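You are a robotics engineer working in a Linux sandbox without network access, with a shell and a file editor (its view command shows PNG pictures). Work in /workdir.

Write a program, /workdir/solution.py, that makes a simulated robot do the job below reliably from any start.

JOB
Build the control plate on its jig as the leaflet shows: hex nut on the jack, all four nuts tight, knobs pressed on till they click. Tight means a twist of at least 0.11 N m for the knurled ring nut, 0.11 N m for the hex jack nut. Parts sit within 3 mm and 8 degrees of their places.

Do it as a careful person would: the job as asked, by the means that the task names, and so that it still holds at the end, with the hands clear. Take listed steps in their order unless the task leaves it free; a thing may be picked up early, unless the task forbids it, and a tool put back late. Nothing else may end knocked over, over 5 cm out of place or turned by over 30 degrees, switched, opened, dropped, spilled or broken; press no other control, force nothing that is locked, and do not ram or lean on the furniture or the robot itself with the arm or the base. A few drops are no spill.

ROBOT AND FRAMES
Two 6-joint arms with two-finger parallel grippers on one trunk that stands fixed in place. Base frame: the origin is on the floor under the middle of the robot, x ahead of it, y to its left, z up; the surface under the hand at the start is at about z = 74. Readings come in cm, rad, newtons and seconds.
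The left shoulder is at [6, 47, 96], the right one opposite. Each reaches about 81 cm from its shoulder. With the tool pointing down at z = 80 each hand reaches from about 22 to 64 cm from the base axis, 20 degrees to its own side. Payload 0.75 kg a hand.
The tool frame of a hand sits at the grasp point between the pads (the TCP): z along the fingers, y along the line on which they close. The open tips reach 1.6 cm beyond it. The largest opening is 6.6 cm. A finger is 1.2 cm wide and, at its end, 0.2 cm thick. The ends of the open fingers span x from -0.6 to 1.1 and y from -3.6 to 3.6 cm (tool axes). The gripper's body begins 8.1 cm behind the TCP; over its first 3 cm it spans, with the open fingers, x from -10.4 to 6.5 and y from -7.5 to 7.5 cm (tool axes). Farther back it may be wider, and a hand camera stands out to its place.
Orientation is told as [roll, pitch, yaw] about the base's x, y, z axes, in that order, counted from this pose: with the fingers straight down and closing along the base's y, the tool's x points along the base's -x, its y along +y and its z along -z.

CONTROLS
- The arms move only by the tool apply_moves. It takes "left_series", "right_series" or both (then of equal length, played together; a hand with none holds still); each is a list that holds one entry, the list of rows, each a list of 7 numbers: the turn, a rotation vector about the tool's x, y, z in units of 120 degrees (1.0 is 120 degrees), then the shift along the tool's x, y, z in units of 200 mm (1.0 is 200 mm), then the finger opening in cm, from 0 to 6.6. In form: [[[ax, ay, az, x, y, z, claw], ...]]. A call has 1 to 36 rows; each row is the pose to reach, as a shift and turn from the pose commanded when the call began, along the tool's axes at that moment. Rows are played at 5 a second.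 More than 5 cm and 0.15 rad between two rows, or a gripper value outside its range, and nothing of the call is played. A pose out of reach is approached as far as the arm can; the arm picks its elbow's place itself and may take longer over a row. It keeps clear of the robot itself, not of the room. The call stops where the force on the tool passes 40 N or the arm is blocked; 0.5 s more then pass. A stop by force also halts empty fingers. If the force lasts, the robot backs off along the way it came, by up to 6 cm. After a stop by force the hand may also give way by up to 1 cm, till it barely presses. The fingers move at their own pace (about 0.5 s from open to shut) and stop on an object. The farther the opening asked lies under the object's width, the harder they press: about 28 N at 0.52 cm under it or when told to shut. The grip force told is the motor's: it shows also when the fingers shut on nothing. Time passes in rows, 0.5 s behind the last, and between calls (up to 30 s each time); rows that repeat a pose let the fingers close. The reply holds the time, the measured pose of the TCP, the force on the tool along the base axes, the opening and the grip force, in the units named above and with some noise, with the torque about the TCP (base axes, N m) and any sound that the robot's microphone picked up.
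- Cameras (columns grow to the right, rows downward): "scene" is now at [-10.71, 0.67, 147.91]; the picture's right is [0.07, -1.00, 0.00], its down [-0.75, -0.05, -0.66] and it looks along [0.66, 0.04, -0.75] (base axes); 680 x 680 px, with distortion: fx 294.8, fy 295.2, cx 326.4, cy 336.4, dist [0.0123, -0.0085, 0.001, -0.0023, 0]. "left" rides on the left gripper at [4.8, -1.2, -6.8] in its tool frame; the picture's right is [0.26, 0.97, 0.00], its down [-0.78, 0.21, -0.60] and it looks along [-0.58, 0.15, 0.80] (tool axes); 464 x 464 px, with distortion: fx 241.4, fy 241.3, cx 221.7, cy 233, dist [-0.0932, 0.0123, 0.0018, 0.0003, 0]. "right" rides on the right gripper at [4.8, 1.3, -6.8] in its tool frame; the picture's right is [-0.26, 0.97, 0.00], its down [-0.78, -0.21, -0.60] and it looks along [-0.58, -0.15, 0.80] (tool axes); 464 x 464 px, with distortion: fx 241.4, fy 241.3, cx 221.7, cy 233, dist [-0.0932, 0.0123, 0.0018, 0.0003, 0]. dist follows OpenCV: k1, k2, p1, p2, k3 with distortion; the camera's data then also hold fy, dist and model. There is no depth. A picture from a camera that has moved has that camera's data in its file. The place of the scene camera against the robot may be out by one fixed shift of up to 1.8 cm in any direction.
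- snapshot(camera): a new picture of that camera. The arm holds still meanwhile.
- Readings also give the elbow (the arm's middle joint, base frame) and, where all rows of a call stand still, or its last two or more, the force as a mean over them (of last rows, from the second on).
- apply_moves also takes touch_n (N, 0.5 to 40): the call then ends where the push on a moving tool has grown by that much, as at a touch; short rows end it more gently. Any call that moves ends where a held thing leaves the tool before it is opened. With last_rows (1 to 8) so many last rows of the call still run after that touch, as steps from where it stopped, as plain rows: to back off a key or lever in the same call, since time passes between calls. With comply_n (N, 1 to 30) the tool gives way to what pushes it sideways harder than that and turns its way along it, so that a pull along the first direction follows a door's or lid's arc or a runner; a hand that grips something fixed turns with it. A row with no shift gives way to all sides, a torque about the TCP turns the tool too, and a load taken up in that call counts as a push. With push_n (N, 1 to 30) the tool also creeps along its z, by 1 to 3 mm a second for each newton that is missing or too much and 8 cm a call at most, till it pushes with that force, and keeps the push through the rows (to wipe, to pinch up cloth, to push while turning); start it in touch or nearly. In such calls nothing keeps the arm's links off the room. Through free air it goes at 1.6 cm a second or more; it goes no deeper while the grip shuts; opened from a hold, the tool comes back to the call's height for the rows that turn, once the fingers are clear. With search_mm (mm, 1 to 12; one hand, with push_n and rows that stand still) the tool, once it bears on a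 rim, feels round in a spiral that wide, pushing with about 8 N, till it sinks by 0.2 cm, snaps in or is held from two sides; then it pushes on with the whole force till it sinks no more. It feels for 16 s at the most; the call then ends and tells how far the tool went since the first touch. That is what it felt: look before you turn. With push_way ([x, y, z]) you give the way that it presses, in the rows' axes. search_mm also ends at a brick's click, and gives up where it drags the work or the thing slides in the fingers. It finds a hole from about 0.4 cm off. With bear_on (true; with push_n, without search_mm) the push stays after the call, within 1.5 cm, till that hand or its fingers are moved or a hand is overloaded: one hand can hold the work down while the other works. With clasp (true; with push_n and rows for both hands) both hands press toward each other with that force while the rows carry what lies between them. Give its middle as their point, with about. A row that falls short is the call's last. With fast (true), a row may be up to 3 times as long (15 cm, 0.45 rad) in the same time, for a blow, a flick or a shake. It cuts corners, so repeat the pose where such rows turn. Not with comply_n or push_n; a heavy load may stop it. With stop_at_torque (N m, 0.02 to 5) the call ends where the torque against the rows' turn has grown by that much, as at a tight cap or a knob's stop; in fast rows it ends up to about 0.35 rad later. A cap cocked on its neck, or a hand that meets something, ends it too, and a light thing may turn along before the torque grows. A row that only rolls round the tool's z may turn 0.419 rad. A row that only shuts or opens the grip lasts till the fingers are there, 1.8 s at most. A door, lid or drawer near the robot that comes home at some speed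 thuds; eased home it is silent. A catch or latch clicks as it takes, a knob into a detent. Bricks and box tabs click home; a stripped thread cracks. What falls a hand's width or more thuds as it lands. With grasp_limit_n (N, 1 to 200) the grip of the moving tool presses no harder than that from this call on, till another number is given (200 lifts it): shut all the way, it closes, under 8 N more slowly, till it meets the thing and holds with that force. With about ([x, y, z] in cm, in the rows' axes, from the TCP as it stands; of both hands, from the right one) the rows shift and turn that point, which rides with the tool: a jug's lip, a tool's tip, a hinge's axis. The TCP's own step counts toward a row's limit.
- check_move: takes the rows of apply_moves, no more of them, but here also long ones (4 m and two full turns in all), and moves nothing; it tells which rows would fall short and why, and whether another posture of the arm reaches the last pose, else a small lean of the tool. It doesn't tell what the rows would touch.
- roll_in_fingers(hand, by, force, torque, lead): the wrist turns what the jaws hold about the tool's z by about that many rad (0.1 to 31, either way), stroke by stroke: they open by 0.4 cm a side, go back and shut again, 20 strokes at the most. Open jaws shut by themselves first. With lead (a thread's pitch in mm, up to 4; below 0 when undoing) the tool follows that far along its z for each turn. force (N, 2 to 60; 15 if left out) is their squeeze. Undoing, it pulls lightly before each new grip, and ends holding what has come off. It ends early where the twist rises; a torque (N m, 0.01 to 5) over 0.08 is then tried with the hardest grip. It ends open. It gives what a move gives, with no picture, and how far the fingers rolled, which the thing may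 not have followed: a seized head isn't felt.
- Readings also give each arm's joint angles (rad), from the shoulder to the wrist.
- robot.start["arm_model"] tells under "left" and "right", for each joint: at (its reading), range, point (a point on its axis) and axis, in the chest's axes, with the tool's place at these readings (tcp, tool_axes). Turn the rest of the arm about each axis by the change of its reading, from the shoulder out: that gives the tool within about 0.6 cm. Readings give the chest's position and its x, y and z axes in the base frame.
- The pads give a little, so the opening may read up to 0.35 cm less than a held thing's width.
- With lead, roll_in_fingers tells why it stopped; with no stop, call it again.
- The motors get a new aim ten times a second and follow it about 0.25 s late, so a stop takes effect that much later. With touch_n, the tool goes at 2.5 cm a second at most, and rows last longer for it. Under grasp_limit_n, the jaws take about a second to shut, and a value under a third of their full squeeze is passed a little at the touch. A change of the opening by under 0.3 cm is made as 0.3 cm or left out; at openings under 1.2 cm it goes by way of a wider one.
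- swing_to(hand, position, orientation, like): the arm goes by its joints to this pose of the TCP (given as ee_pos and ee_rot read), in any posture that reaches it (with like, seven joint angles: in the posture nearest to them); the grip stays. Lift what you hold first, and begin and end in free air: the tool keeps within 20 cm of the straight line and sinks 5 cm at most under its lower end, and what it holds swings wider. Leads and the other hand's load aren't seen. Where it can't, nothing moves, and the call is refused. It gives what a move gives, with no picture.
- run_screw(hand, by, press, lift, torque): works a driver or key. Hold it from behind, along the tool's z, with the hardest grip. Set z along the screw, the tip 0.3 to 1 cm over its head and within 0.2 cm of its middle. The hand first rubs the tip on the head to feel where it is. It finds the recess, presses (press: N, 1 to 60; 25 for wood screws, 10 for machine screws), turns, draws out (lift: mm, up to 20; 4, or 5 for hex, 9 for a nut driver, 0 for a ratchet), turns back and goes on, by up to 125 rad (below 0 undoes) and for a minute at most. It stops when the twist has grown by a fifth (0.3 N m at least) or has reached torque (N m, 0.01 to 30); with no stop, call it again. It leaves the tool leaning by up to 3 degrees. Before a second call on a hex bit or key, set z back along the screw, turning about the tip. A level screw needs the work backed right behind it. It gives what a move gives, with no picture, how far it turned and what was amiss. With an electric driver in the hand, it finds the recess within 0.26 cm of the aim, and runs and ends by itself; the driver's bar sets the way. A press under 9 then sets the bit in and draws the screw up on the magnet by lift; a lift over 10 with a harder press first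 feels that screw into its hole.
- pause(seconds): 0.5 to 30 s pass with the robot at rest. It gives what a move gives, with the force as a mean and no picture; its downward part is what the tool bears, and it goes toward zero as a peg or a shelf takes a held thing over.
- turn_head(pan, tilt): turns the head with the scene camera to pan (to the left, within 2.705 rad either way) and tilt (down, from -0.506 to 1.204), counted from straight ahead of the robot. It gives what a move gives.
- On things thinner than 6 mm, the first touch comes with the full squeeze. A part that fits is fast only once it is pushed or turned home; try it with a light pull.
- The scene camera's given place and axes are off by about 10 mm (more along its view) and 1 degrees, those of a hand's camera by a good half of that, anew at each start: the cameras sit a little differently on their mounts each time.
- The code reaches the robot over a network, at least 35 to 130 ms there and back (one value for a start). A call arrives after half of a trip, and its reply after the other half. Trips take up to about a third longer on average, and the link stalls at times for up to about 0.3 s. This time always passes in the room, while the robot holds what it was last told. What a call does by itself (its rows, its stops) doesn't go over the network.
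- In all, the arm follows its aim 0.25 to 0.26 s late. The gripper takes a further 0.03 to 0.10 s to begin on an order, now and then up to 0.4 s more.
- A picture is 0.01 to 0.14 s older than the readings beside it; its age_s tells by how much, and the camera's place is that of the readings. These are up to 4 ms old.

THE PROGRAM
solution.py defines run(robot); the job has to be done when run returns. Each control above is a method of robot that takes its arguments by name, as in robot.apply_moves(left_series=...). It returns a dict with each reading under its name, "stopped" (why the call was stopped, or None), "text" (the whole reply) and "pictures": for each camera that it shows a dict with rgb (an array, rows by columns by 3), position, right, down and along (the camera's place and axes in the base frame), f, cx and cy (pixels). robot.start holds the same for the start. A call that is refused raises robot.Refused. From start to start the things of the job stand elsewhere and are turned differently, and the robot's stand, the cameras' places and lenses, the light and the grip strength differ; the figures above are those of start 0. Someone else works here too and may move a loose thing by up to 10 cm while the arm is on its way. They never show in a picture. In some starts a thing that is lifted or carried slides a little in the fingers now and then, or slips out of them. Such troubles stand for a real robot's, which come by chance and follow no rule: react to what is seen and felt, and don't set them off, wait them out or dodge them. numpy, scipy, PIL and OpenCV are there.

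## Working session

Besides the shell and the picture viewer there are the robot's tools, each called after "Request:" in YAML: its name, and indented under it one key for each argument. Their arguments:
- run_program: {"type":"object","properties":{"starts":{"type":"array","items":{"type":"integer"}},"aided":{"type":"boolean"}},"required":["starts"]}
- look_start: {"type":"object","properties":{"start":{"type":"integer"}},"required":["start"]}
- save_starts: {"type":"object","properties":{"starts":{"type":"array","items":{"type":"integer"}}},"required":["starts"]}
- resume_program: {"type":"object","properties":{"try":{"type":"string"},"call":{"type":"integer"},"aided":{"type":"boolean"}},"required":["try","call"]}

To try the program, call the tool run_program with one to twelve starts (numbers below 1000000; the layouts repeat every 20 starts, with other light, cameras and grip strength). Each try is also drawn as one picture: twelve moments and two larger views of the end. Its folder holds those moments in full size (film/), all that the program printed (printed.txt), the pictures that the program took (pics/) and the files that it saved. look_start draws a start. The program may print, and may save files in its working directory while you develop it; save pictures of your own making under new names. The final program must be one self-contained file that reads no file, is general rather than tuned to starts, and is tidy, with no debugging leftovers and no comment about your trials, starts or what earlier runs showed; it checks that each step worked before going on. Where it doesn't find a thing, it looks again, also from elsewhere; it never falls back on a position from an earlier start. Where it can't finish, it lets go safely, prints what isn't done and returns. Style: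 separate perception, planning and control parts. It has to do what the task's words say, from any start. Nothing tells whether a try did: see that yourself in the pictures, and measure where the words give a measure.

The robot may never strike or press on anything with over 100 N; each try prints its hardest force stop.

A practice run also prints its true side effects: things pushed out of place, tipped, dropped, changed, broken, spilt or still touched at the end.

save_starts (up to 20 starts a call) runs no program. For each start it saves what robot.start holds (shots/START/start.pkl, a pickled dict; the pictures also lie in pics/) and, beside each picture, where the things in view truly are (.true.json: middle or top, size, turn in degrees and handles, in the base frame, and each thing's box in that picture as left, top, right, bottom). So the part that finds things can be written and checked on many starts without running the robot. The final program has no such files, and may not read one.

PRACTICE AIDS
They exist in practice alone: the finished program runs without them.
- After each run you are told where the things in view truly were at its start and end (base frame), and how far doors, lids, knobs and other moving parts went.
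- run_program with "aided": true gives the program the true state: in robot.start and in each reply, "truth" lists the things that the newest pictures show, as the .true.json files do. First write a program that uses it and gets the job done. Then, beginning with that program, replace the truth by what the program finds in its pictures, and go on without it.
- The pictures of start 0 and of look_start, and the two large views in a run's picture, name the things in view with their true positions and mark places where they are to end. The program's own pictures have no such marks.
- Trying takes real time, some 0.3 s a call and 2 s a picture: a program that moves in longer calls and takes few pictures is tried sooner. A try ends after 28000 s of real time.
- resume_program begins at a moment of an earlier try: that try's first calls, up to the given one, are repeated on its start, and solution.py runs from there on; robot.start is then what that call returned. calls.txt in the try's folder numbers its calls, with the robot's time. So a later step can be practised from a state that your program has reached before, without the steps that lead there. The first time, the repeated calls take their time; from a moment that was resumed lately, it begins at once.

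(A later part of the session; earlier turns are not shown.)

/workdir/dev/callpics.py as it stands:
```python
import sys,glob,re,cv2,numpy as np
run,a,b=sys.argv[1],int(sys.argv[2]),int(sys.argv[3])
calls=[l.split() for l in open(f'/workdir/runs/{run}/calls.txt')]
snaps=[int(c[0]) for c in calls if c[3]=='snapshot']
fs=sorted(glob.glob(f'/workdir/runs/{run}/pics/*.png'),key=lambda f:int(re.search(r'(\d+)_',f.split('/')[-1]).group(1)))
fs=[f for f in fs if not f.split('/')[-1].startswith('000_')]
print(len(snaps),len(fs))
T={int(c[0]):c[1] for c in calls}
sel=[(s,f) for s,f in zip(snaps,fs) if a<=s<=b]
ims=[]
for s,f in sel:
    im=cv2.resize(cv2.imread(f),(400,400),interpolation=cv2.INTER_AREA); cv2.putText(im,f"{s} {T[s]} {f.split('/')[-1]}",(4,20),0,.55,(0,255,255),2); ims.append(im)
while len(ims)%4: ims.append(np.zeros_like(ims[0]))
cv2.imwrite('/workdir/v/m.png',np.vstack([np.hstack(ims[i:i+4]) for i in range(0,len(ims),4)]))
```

View /workdir/runs/074_start267/film.png

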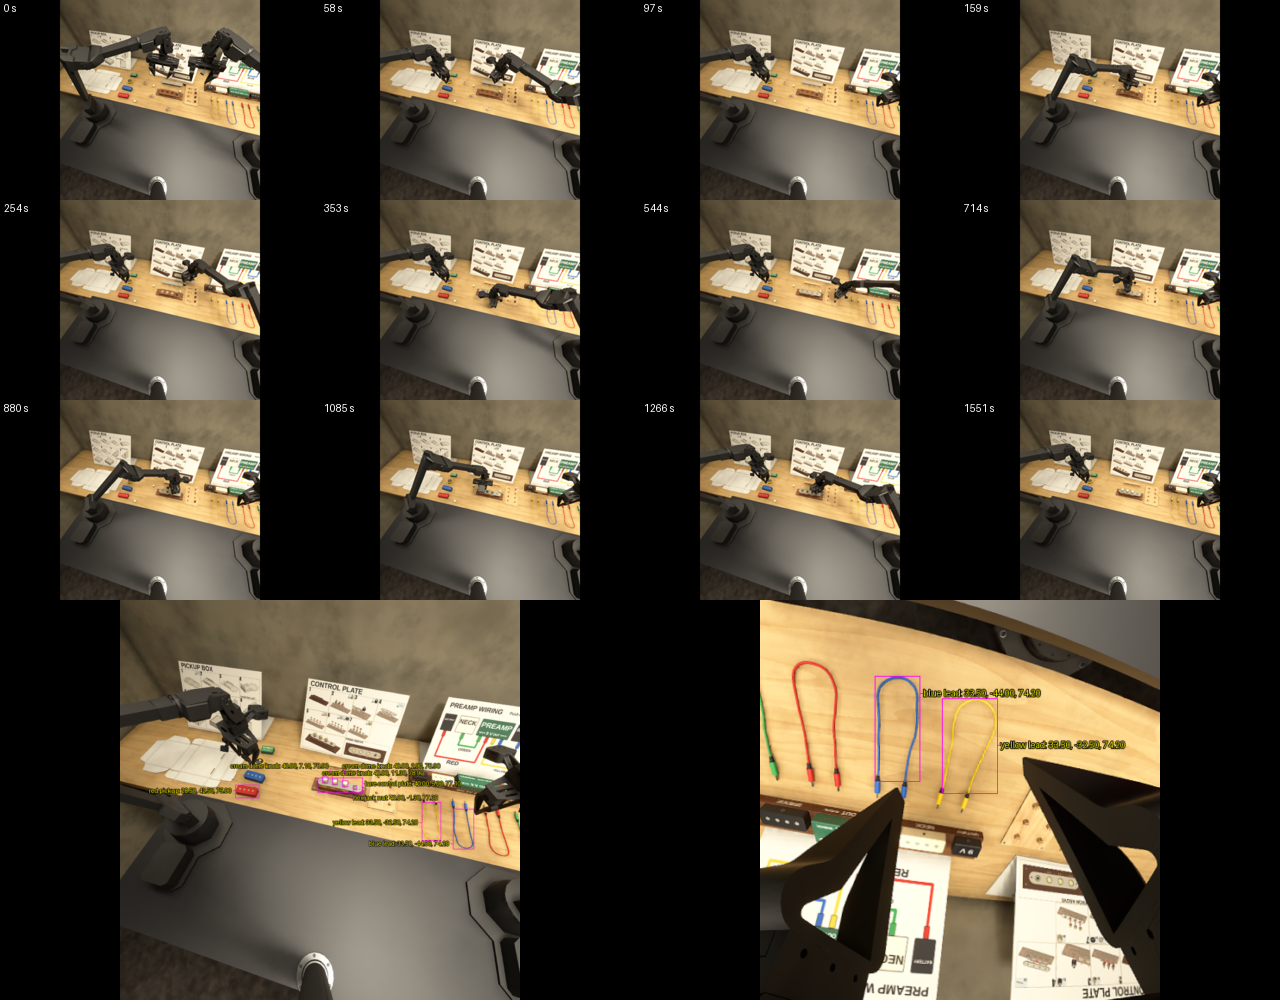

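```bash
cd /workdir && cat > solution.py <<'E'
def run(robot):
    s=robot.start
    print(s.get('stopped'), str(s.get('text'))[:900])
E
python3 dev/callpics.py 074_start267 152 184
```

```text
161 161
```

Request:
resume_program:
  try: "074_start267"
  call: 166

```text
start 267: the program ran to its end; ended at 252 s after 0 calls; force stops 0; side effects: none; picture: runs/075_start267/film.png
truly, at the start (base frame, cm): control pot middle [46.6, 29.7, 75.6], turned 108.0 degrees; control pot middle [25.2, 3.7, 75.6], turned -125.0 degrees; control pot middle [34.4, 19.5, 75.6], turned -157.0 degrees; jack socket middle [53.9, -6.4, 75.5], turned 50.0 degrees; bare control plate middle [52.0, 5.0, 75.8], turned -90.0 degrees; brass washer middle [37.1, -12.7, 74.6], turned 101.0 degrees; brass washer middle [41.8, -10.9, 75.7], turned 90.0 degrees; brass washer middle [46.3, -12.9, 74.6], turned 99.0 degrees; brass washer middle [50.8, -12.8, 74.6], turned 86.0 degrees; knurled ring nut middle [37.4, -16.5, 75.8], turned 90.0 degrees; knurled ring nut middle [41.8, -16.5, 75.8], turned 90.0 degrees; knurled ring nut middle [46.2, -16.5, 75.8], turned 90.0 degrees; hex jack nut middle [50.6, -16.5, 75.8], turned 90.0 degrees; cream dome knob middle [45.3, 20.6, 74.9], turned -91.0 degrees; cream dome knob middle [45.0, -3.4, 74.9], turned -111.0 degrees; cream dome knob middle [25.7, 31.2, 74.9], turned 62.0 degrees
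truly, at the end (base frame, cm): control pot middle [39.4, 2.9, 77.4], turned -90.0 degrees; control pot middle [39.3, 11.3, 77.4], turned -90.0 degrees; control pot middle [39.4, 7.1, 77.4], turned -88.0 degrees; jack socket middle [53.9, -6.4, 75.5], turned 50.0 degrees; bare control plate middle [52.0, 5.0, 75.8], turned -90.0 degrees; brass washer middle [37.1, -12.7, 74.6], turned 101.0 degrees; brass washer middle [41.8, -10.9, 75.7], turned 90.0 degrees; brass washer middle [46.3, -12.9, 74.6], turned 99.0 degrees; brass washer middle [50.8, -12.8, 74.6], turned 86.0 degrees; knurled ring nut middle [37.4, -16.5, 75.8], turned 90.0 degrees; knurled ring nut middle [41.8, -16.5, 75.8], turned 90.0 degrees; knurled ring nut middle [46.2, -16.5, 75.8], turned 90.0 degrees; hex jack nut middle [50.6, -16.5, 75.8], turned 90.0 degrees; cream dome knob middle [45.3, 20.6, 74.9], turned -91.0 degrees; cream dome knob middle [45.0, -3.4, 74.9], turned -111.0 degrees; cream dome knob middle [25.7, 31.2, 74.9], turned 62.0 degrees
None time_s: 252.0
left_ee_pos: [27.65, 35.38, 98.15]
left_ee_rot: [-0.01, -0.056, -0.492]
left_force: [2.6, -0.7, -0.5]
left_moment: [-0.03, 0.0, 0.0]
left_width: 6.6
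left_grasp_force: 0.1
left_joint angles: [0.483, -0.375, 0.0, 2.215, 0.01, 1.246, -0.012]
left_elbow: [1.2, 49.49, 126.09]
right_ee_pos: [53.83, -5.98, 79.39]
right_ee_rot: [-0.052, -0.208, 0.681]
right_force: [0.8, -0.2, -4.6]
right_moment: [0.08, -0.13, 0.05]
right_width: 2.65
right_grasp_force: 0.0
right_joint angles: [0.73, 1.1, 0.0, 0.651, -0.066, 1.187, 0.072]
right_elbow: [27.99, -27.41, 104.32]
right joints allow a turn about the tool's z of: [2.967, -3.142]
chest position: [0.02, 0.01, 96.0]
chest axes: [[1.0, 0.0, 0.0], [0.0, 1.0, 0.0], [0.0, 0.0, 1.0]]
head pan, tilt: [0.274, 0.988]
```

View /workdir/v/m.png

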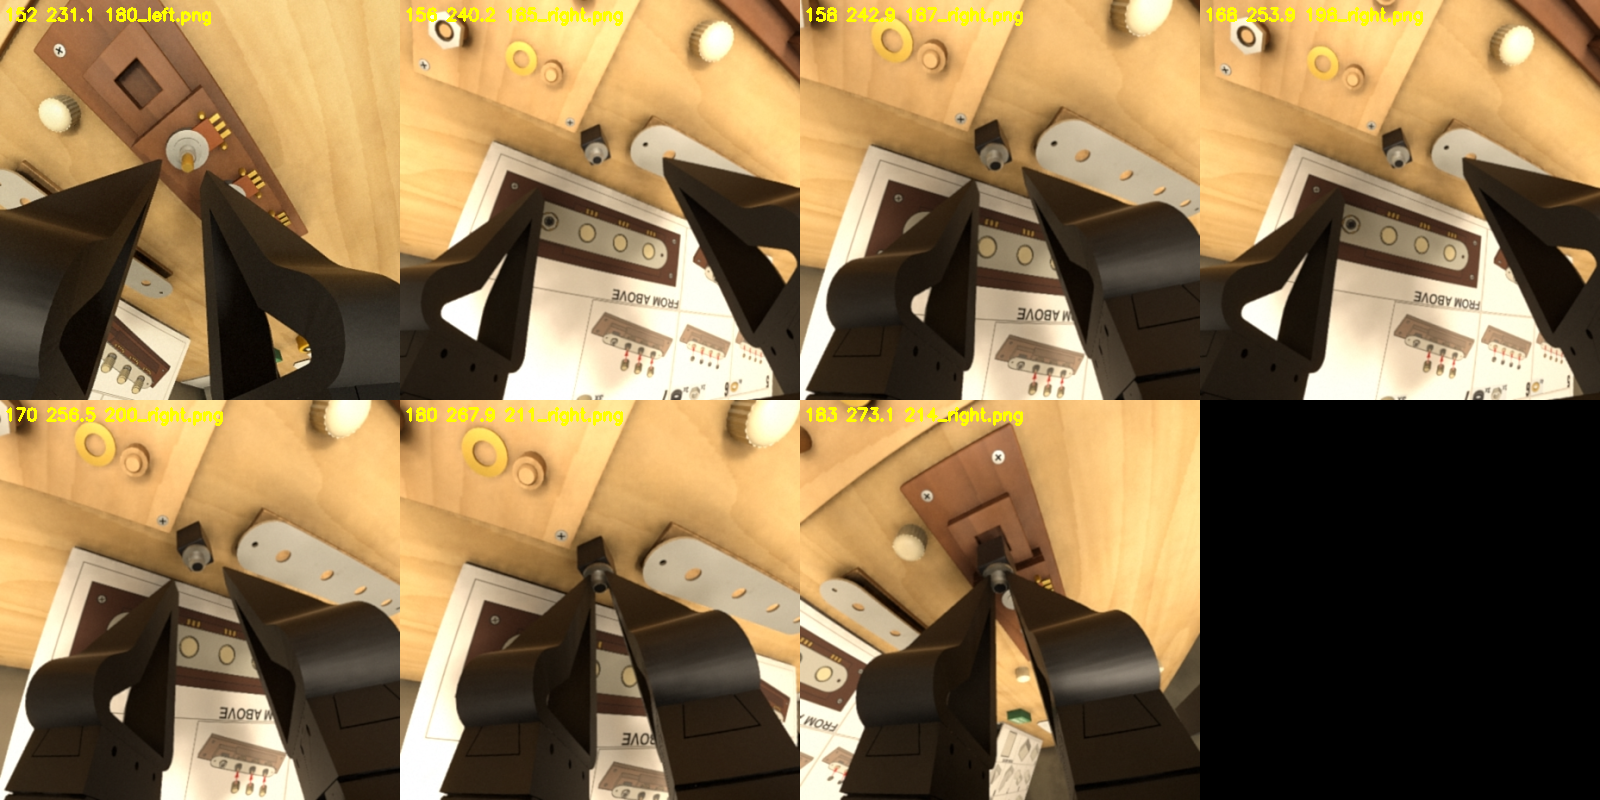

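```bash
cd /workdir && awk '{d=$2-p; p=$2; if($2>600){ if($4=="snapshot") printf "[%s]\n",$1; else printf "%s%.1f ", ($4=="swing_to"?"sw":""), d}}' runs/074_start267/calls.txt | awk 'NF>3'; sed -n 2150,2200p final.py; grep -n "def play" -A48 final.py
```

```text
2.8 2.0 1.0 0.9 [439]
2.1 2.0 0.9 2.0 1.2 1.1 1.2 1.1 2.8 2.0 0.9 1.0 2.0 2.1 1.0 1.2 2.3 2.1 1.0 0.9 [460]
2.1 1.9 1.0 1.7 1.2 1.0 0.9 1.2 2.4 1.9 1.0 0.9 2.0 2.0 0.9 1.8 1.2 1.2 3.2 2.2 1.1 1.0 [483]
2.1 2.2 1.0 1.7 1.2 1.0 0.9 1.2 2.7 2.0 1.0 0.9 2.0 2.0 0.9 1.8 1.2 1.1 1.2 2.8 1.1 [505]
1.9 0.9 1.2 1.5 0.9 1.2 1.0 [513]
1.3 2.0 1.1 1.2 2.0 0.9 1.2 1.0 1.5 [523]
1.3 sw0.7 3.4 sw0.8 3.3 [529]
1.3 1.4 0.9 1.0 1.0 [537]
1.3 1.0 1.7 1.2 1.2 1.7 1.2 1.4 0.9 1.0 1.5 [552]
4.6 sw0.7 3.8 [556]
1.4 1.4 1.2 0.9 1.2 3.2 1.9 1.0 0.9 2.1 2.0 0.9 2.0 1.0 0.9 1.0 1.4 3.1 2.0 1.0 0.9 [578]
2.2 1.9 1.0 1.1 1.2 2.0 2.3 1.0 0.9 2.0 2.0 0.9 2.0 1.2 1.1 1.2 1.0 0.9 1.0 1.1 1.2 1.0 0.9 1.0 0.9 1.0 1.0 1.1 1.2 2.8 1.9 1.4 1.0 [612]
2.0 2.0 1.0 2.0 1.0 1.1 2.8 2.0 0.9 1.0 2.0 1.9 1.0 1.7 1.0 1.2 2.8 2.0 1.0 0.9 [633]
2.2 1.9 1.0 1.8 1.5 1.2 0.9 1.2 3.2 1.9 1.0 0.9 2.0 2.0 1.0 1.8 1.2 1.1 1.2 2.3 1.1 [655]
1.7 1.1 2.0 1.0 1.2 0.9 [662]
1.2 2.0 1.1 1.0 1.2 3.1 1.0 [670]
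1.3 2.0 1.2 1.1 1.3 1.1 1.1 1.0 1.6 [680]
1.7 sw0.7 3.6 sw0.8 3.2 [686]
1.1 1.1 1.2 1.0 [693]
1.3 1.0 0.9 1.0 1.0 0.9 1.2 1.2 0.9 1.0 1.5 [708]
3.9 sw0.8 3.8 [712]
1.3 1.3 1.2 1.2 1.1 1.0 [721]
1.3 1.1 1.0 1.0 1.3 1.2 0.9 1.0 1.6 [734]
1.5 1.3 1.2 1.1 1.0 1.2 2.8 2.0 0.9 1.0 2.0 1.9 1.0 1.2 1.1 2.0 2.0 0.9 1.0 [757]
2.1 2.0 0.9 1.8 1.2 1.1 1.3 3.2 2.0 1.0 0.9 2.0 2.0 0.9 1.2 2.9 2.2 0.9 1.0 [777]
2.1 1.9 1.2 2.0 1.1 1.2 1.1 2.0 2.0 0.9 1.0 2.0 2.0 1.0 1.2 0.9 1.2 2.8 1.9 1.0 1.0 [799]
2.1 2.0 0.9 1.8 1.2 0.9 1.2 1.1 3.2 2.4 1.1 1.0 2.0 1.9 1.0 1.7 1.4 1.2 1.1 1.2 2.6 1.0 [822]
1.9 1.4 1.8 1.1 1.0 1.8 0.9 1.2 1.4 0.9 1.2 0.9 [835]
1.3 1.7 1.2 1.0 1.1 1.8 0.9 1.2 0.9 1.6 [846]
1.3 sw0.7 3.2 sw0.8 3.6 [852]
1.3 1.2 0.9 1.2 1.8 0.9 1.0 1.0 [863]
1.7 1.1 1.0 0.9 1.0 1.0 0.9 1.2 1.0 0.9 1.0 1.0 1.0 1.0 1.5 [882]
1.4 1.2 0.9 1.2 2.4 2.1 1.0 2.0 1.9 1.0 1.1 1.2 2.4 2.0 1.0 1.0 [901]
2.1 2.0 0.9 2.0 1.2 0.9 1.2 2.4 1.9 1.0 0.9 2.0 2.1 1.0 1.2 3.2 1.9 1.0 1.0 [921]
2.1 1.9 1.0 1.9 1.1 1.2 1.1 1.2 1.8 1.2 3.1 2.0 0.9 1.0 2.0 1.9 1.0 1.8 1.1 1.2 0.9 1.2 1.2 2.7 2.8 1.0 0.9 [949]
2.1 1.9 1.0 1.7 1.0 1.0 1.7 1.2 0.8 3.3 1.4 1.0 [962]
2.1 1.2 0.9 1.2 1.1 0.9 1.0 0.9 [971]
1.0 1.8 1.0 1.1 1.0 1.0 0.9 1.0 1.6 [981]
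1.4 sw0.8 3.0 1.4 sw0.7 3.2 [988]
1.4 1.4 1.2 0.9 [995]
1.4 1.2 0.9 1.0 0.9 1.0 1.4 1.1 1.2 1.1 1.0 0.9 1.6 [1012]
1.0 1.2 0.9 1.0 1.0 1.1 1.0 0.9 1.0 1.0 0.9 1.2 0.9 1.2 0.9 [1030]
1.4 1.4 1.2 0.9 1.0 [1040]
1.4 1.0 1.1 1.0 0.9 1.0 1.0 0.9 1.4 1.1 7.6 1.0 0.9 1.0 0.9 1.6 [1060]
1.1 1.1 1.2 1.0 0.9 1.0 0.9 1.0 1.0 0.9 1.0 0.9 1.0 1.1 1.1 1.0 [1079]
4.0 sw0.7 3.8 [1083]
1.5 1.4 1.1 1.2 1.0 0.9 1.0 1.1 1.0 [1095]
1.4 1.2 0.9 1.0 1.8 1.3 1.2 0.9 1.5 1.2 7.6 0.9 1.0 1.5 [1113]
4.5 sw0.8 4.2 [1117]
1.0 1.1 1.8 1.0 0.9 1.0 0.9 1.0 1.0 0.9 1.0 0.9 1.0 1.2 0.9 [1133]
    def screw_down(self, nut):
        """Run a nut down stroke by stroke until it is seated, and tighten it."""
        self.choose(self.nearest_arm(nut.middle))
        limit, seen_at, stops = nut.turned + 60, nut.turned, 0
        while nut.turned < limit and stops < 7:
            stopped = self.turn_nut(nut, *self.take_nut(nut), fast=True, stop_at_torque=SEATING_TORQUE)
            self.arm.ease_off(nut.kind.grip_width + SPREAD_TO_TURN)
            stops += bool(stopped)
            if stopped or nut.turned > seen_at + 9:
                self.look_at_nut(nut)
                seen_at = nut.turned
            if stopped and nut.T[2, 3] < NUT_SEAT + 0.22 and self.tighten(nut):
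                self.rise(2.6)
                return
        raise Trouble(f"the {nut.kind.name} does not get tight")


# ============================================================ the job

BENCH_SPOTS = [(-9, 22), (9, 24), (12, 8), (-9, 6), (-9, -10), (10, -8)]
BOARD_SPOTS, JIG_SPOTS = [(0, -18), (8, -18)], [(0, -4.2), (0, 4.2)]
MOST_TROUBLES, MOST_TASKS = 10, 120
MISHAPS = (Trouble, ValueError)             # the latter from a fit that comes to nothing


class Job:
    """Builds the control plate, always doing the first thing that is wanting."""

    def __init__(self, robot):
        self.robot, self.bench = robot, Bench()
        self.hands = Hands(robot, self.bench)
        self.steps = [step for stage in STAGES for step in stage]
        self.askew = collections.Counter()      # how often a part on the jig has been seen to sit badly
        self.troubles = collections.Counter()   # how often a step has gone wrong
        self.fastened = set()                   # tight nuts, and knobs that have clicked
        self.hidden = set()                     # what the last close look has failed to show

    def set_up(self):
        hands = self.hands
        for arm in hands.arms:
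            arm.swing(arm.cal.joints(hands.waiting_place(arm)))
        station = find_station(View(self.robot.start["pictures"]["scene"]))
        for pan in (0, 0.35, -0.35):
            if station is None:
                self.robot.turn_head(pan=pan, tilt=0.9)
                station = find_station(View(self.robot.snapshot(camera="scene")["pictures"]["scene"]))
        if station is None:
            raise Trouble("the jig is not to be seen")
        base = inverse(station)
        for arm in hands.arms:
            arm.cal.base = base
1137:    def play(self, orders, claw=None, **options):
1138-        """Command a list of joint angles, one for each row."""
1139-        self.claw = self.claw if claw is None else float(np.clip(claw, 0, FULL_OPEN))
1140-        poses, last = [], self.order
1141-        for order in orders:
1142-            step = untwist(inverse(self.linkage.tool(last)) @ self.linkage.tool(order), np.zeros(3))
1143-            swing = max(norm(step[3:]), abs(order - last).max())
1144-            parts = int(max(norm(step[:3]) / 4.2, swing / (0.4 if options.get("fast") else 0.135))) + 1
1145-            poses += [last + (order - last) * (k + 1) / parts for k in range(parts)]
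1146-            last = order
1147-        while poses:
1148-            back, rows = inverse(self.linkage.tool(self.order)), []
1149-            for order in poses[:36]:
1150-                step = untwist(back @ self.linkage.tool(order), np.zeros(3))
1151-                if rows and norm(step[3:]) > 2.6:
1152-                    break
1153-                rows.append([*map(float, step[3:] / deg(120)), *map(float, step[:3] / 20), self.claw])
1154-            reply = self.call("apply_moves", **{self.side + "_series": [rows]}, **options)
1155-            for order in poses[:len(rows)]:
1156-                self.play_used = np.clip(self.play_used + (order - self.order) / self.sure_play, 0, 1)
1157-                self.order = order
1158-            poses = poses[len(rows):]
1159-            self.take(reply)
1160-            if reply["stopped"]:
1161-                self.lose_step()
1162-                return reply["stopped"]
1163-        return None
1164-
1165-    def lose_step(self):
1166-        """Guess the order, after the robot has changed it by itself."""
1167-        self.order, self.play_used, self.in_step = self.q - self.lag.mean(0), np.full(6, 0.5), False
1168-
1169-    def swing(self, q):
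1170-        """Go to joint angles by an absolute order, so that the commanded pose is known exactly."""
1171-        T = self.linkage.tool(q)
1172-        angles = Rotation.from_matrix(T[:3, :3] @ FINGERS_DOWN).as_euler("xyz")
1173-        reply = self.call("swing_to", hand=self.side, position=T[:3, 3].tolist(), orientation=angles.tolist())
1174-        self.take(reply)
1175-        self.lose_step()
1176-        if not reply["stopped"]:
1177-            self.order, self.in_step = q.copy(), True
1178-        self.check(reply["stopped"])
1179-
1180-    def path(self, goals, pace, fast=False, q=None):
1181-        """Joint angles along straight lines of the tool through the goals."""
1182-        route, q = [], self.q if q is None else q
1183-        for goal in goals:
1184-            start, end = self.cal.tool(q), self.cal.joints(goal)
1185-            if self.linkage.slack(end) < -0.05:
```

Request:
resume_program:
  try: "074_start274"
  call: 806
  aided: true

```text
start 274: the program ran to its end; ended at 1166 s after 0 calls; force stops 0; side effects: cp plate is still touched; picture: runs/076_start274/film.png
truly, at the start (base frame, cm): control pot middle [32.0, -5.5, 75.6], turned -46.0 degrees; control pot middle [56.5, 30.3, 75.6], turned -57.0 degrees; control pot middle [29.7, 6.2, 75.6], turned -56.0 degrees; jack socket middle [43.9, 21.9, 75.5], turned -105.0 degrees; bare control plate middle [52.0, 0.0, 75.8], turned -90.0 degrees; brass washer middle [37.4, -15.9, 75.7], turned 90.0 degrees; brass washer middle [41.7, -17.8, 74.6], turned 88.0 degrees; brass washer middle [46.2, -17.8, 74.6], turned 83.0 degrees; brass washer middle [50.9, -17.4, 74.6], turned 87.0 degrees; knurled ring nut middle [37.4, -21.5, 75.8], turned 90.0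 degrees; knurled ring nut middle [41.8, -21.5, 75.8], turned 90.0 degrees; knurled ring nut middle [46.2, -21.5, 75.8], turned 90.0 degrees; hex jack nut middle [50.6, -21.5, 75.8], turned 90.0 degrees; cream dome knob middle [57.0, 15.5, 74.9], turned 176.0 degrees; cream dome knob middle [35.3, 16.9, 74.9], turned -46.0 degrees; cream dome knob middle [42.7, 27.4, 74.9], turned -59.0 degrees
truly, at the end (base frame, cm): control pot middle [38.5, 2.3, 78.3], turned -101.0 degrees; control pot middle [37.9, -1.9, 78.6], turned -101.0 degrees; control pot middle [39.1, 6.3, 78.1], turned -88.0 degrees; jack socket middle [40.0, -6.3, 76.3], turned -90.0 degrees; bare control plate middle [38.8, 0.0, 78.3], turned -98.0 degrees; brass washer middle [39.9, 6.2, 76.7], turned 76.0 degrees; brass washer middle [39.1, 2.2, 78.3], turned 26.0 degrees; brass washer middle [38.5, -1.9, 78.6], turned 79.0 degrees; brass washer middle [12.3, 17.0, 4.7], turned -144.0 degrees; knurled ring nut middle [39.8, 6.3, 78.4], turned 111.0 degrees; knurled ring nut middle [38.5, -2.0, 78.9], turned 67.0 degrees; knurled ring nut middle [39.1, 2.2, 78.6], turned 65.0 degrees; hex jack nut middle [50.6, -21.5, 75.8], turned 90.0 degrees; cream dome knob middle [57.0, 15.5, 74.9], turned 176.0 degrees; cream dome knob middle [35.3, 16.9, 74.9], turned -46.0 degrees; cream dome knob middle [42.7, 27.4, 74.9], turned -59.0 degrees
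None time_s: 1165.6
left_ee_pos: [40.32, 6.93, 79.36]
left_ee_rot: [-0.014, -0.051, 1.668]
left_force: [1.5, -3.1, 3.5]
left_mean force: [-0.37, -0.51, 2.58]
left_moment: [0.04, 0.21, 0.01]
left_width: 2.81
left_grasp_force: 1.3
left_joint angles: [0.878, 0.831, 0.0, 1.171, -0.042, 1.173, 2.562]
left_elbow: [22.71, 26.9, 111.78]
right_ee_pos: [27.32, -35.4, 98.13]
right_ee_rot: [0.033, -0.047, 0.456]
right_force: [-0.4, 0.1, -0.3]
right_mean force: [0.52, 0.05, 0.2]
right_moment: [0.01, -0.03, 0.02]
right_width: 6.59
right_grasp_force: 0.0
right_joint angles: [0.471, -0.379, 0.0, 2.218, 0.035, 1.257, 0.003]
right_elbow: [1.01, -49.5, 126.08]
left joints allow a turn about the tool's z of: [5.585, -0.349]
chest position: [-0.01, -0.01, 95.99]
chest axes: [[1.0, 0.0, 0.0001], [0.0, 1.0, 0.0], [-0.0001, 0.0, 1.0]]
head pan, tilt: [0.068, 0.939]
```

```bash
cd /workdir && cp old/final074.py solution.py && cmp solution.py runs/074_start277/solution.py && echo restored && ls runs | tail -4 && sed -n 794,810p runs/074_start274/calls.txt
```

```text
restored
074_start276
074_start277
075_start267
076_start274
794 1151.3 s apply_moves
795 1152.2 s apply_moves
796 1152.3 s snapshot
797 1154.4 s apply_moves
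798 1156.4 s apply_moves
799 1157.4 s apply_moves
800 1159.1 s apply_moves
801 1160.3 s apply_moves
802 1161.5 s apply_moves
803 1162.7 s apply_moves
804 1163.8 s apply_moves
805 1164.8 s apply_moves
806 1165.6 s apply_moves
807 1167.2 s apply_moves
808 1169.8 s apply_moves
809 1171.1 s apply_moves
810 1171.2 s snapshot
```

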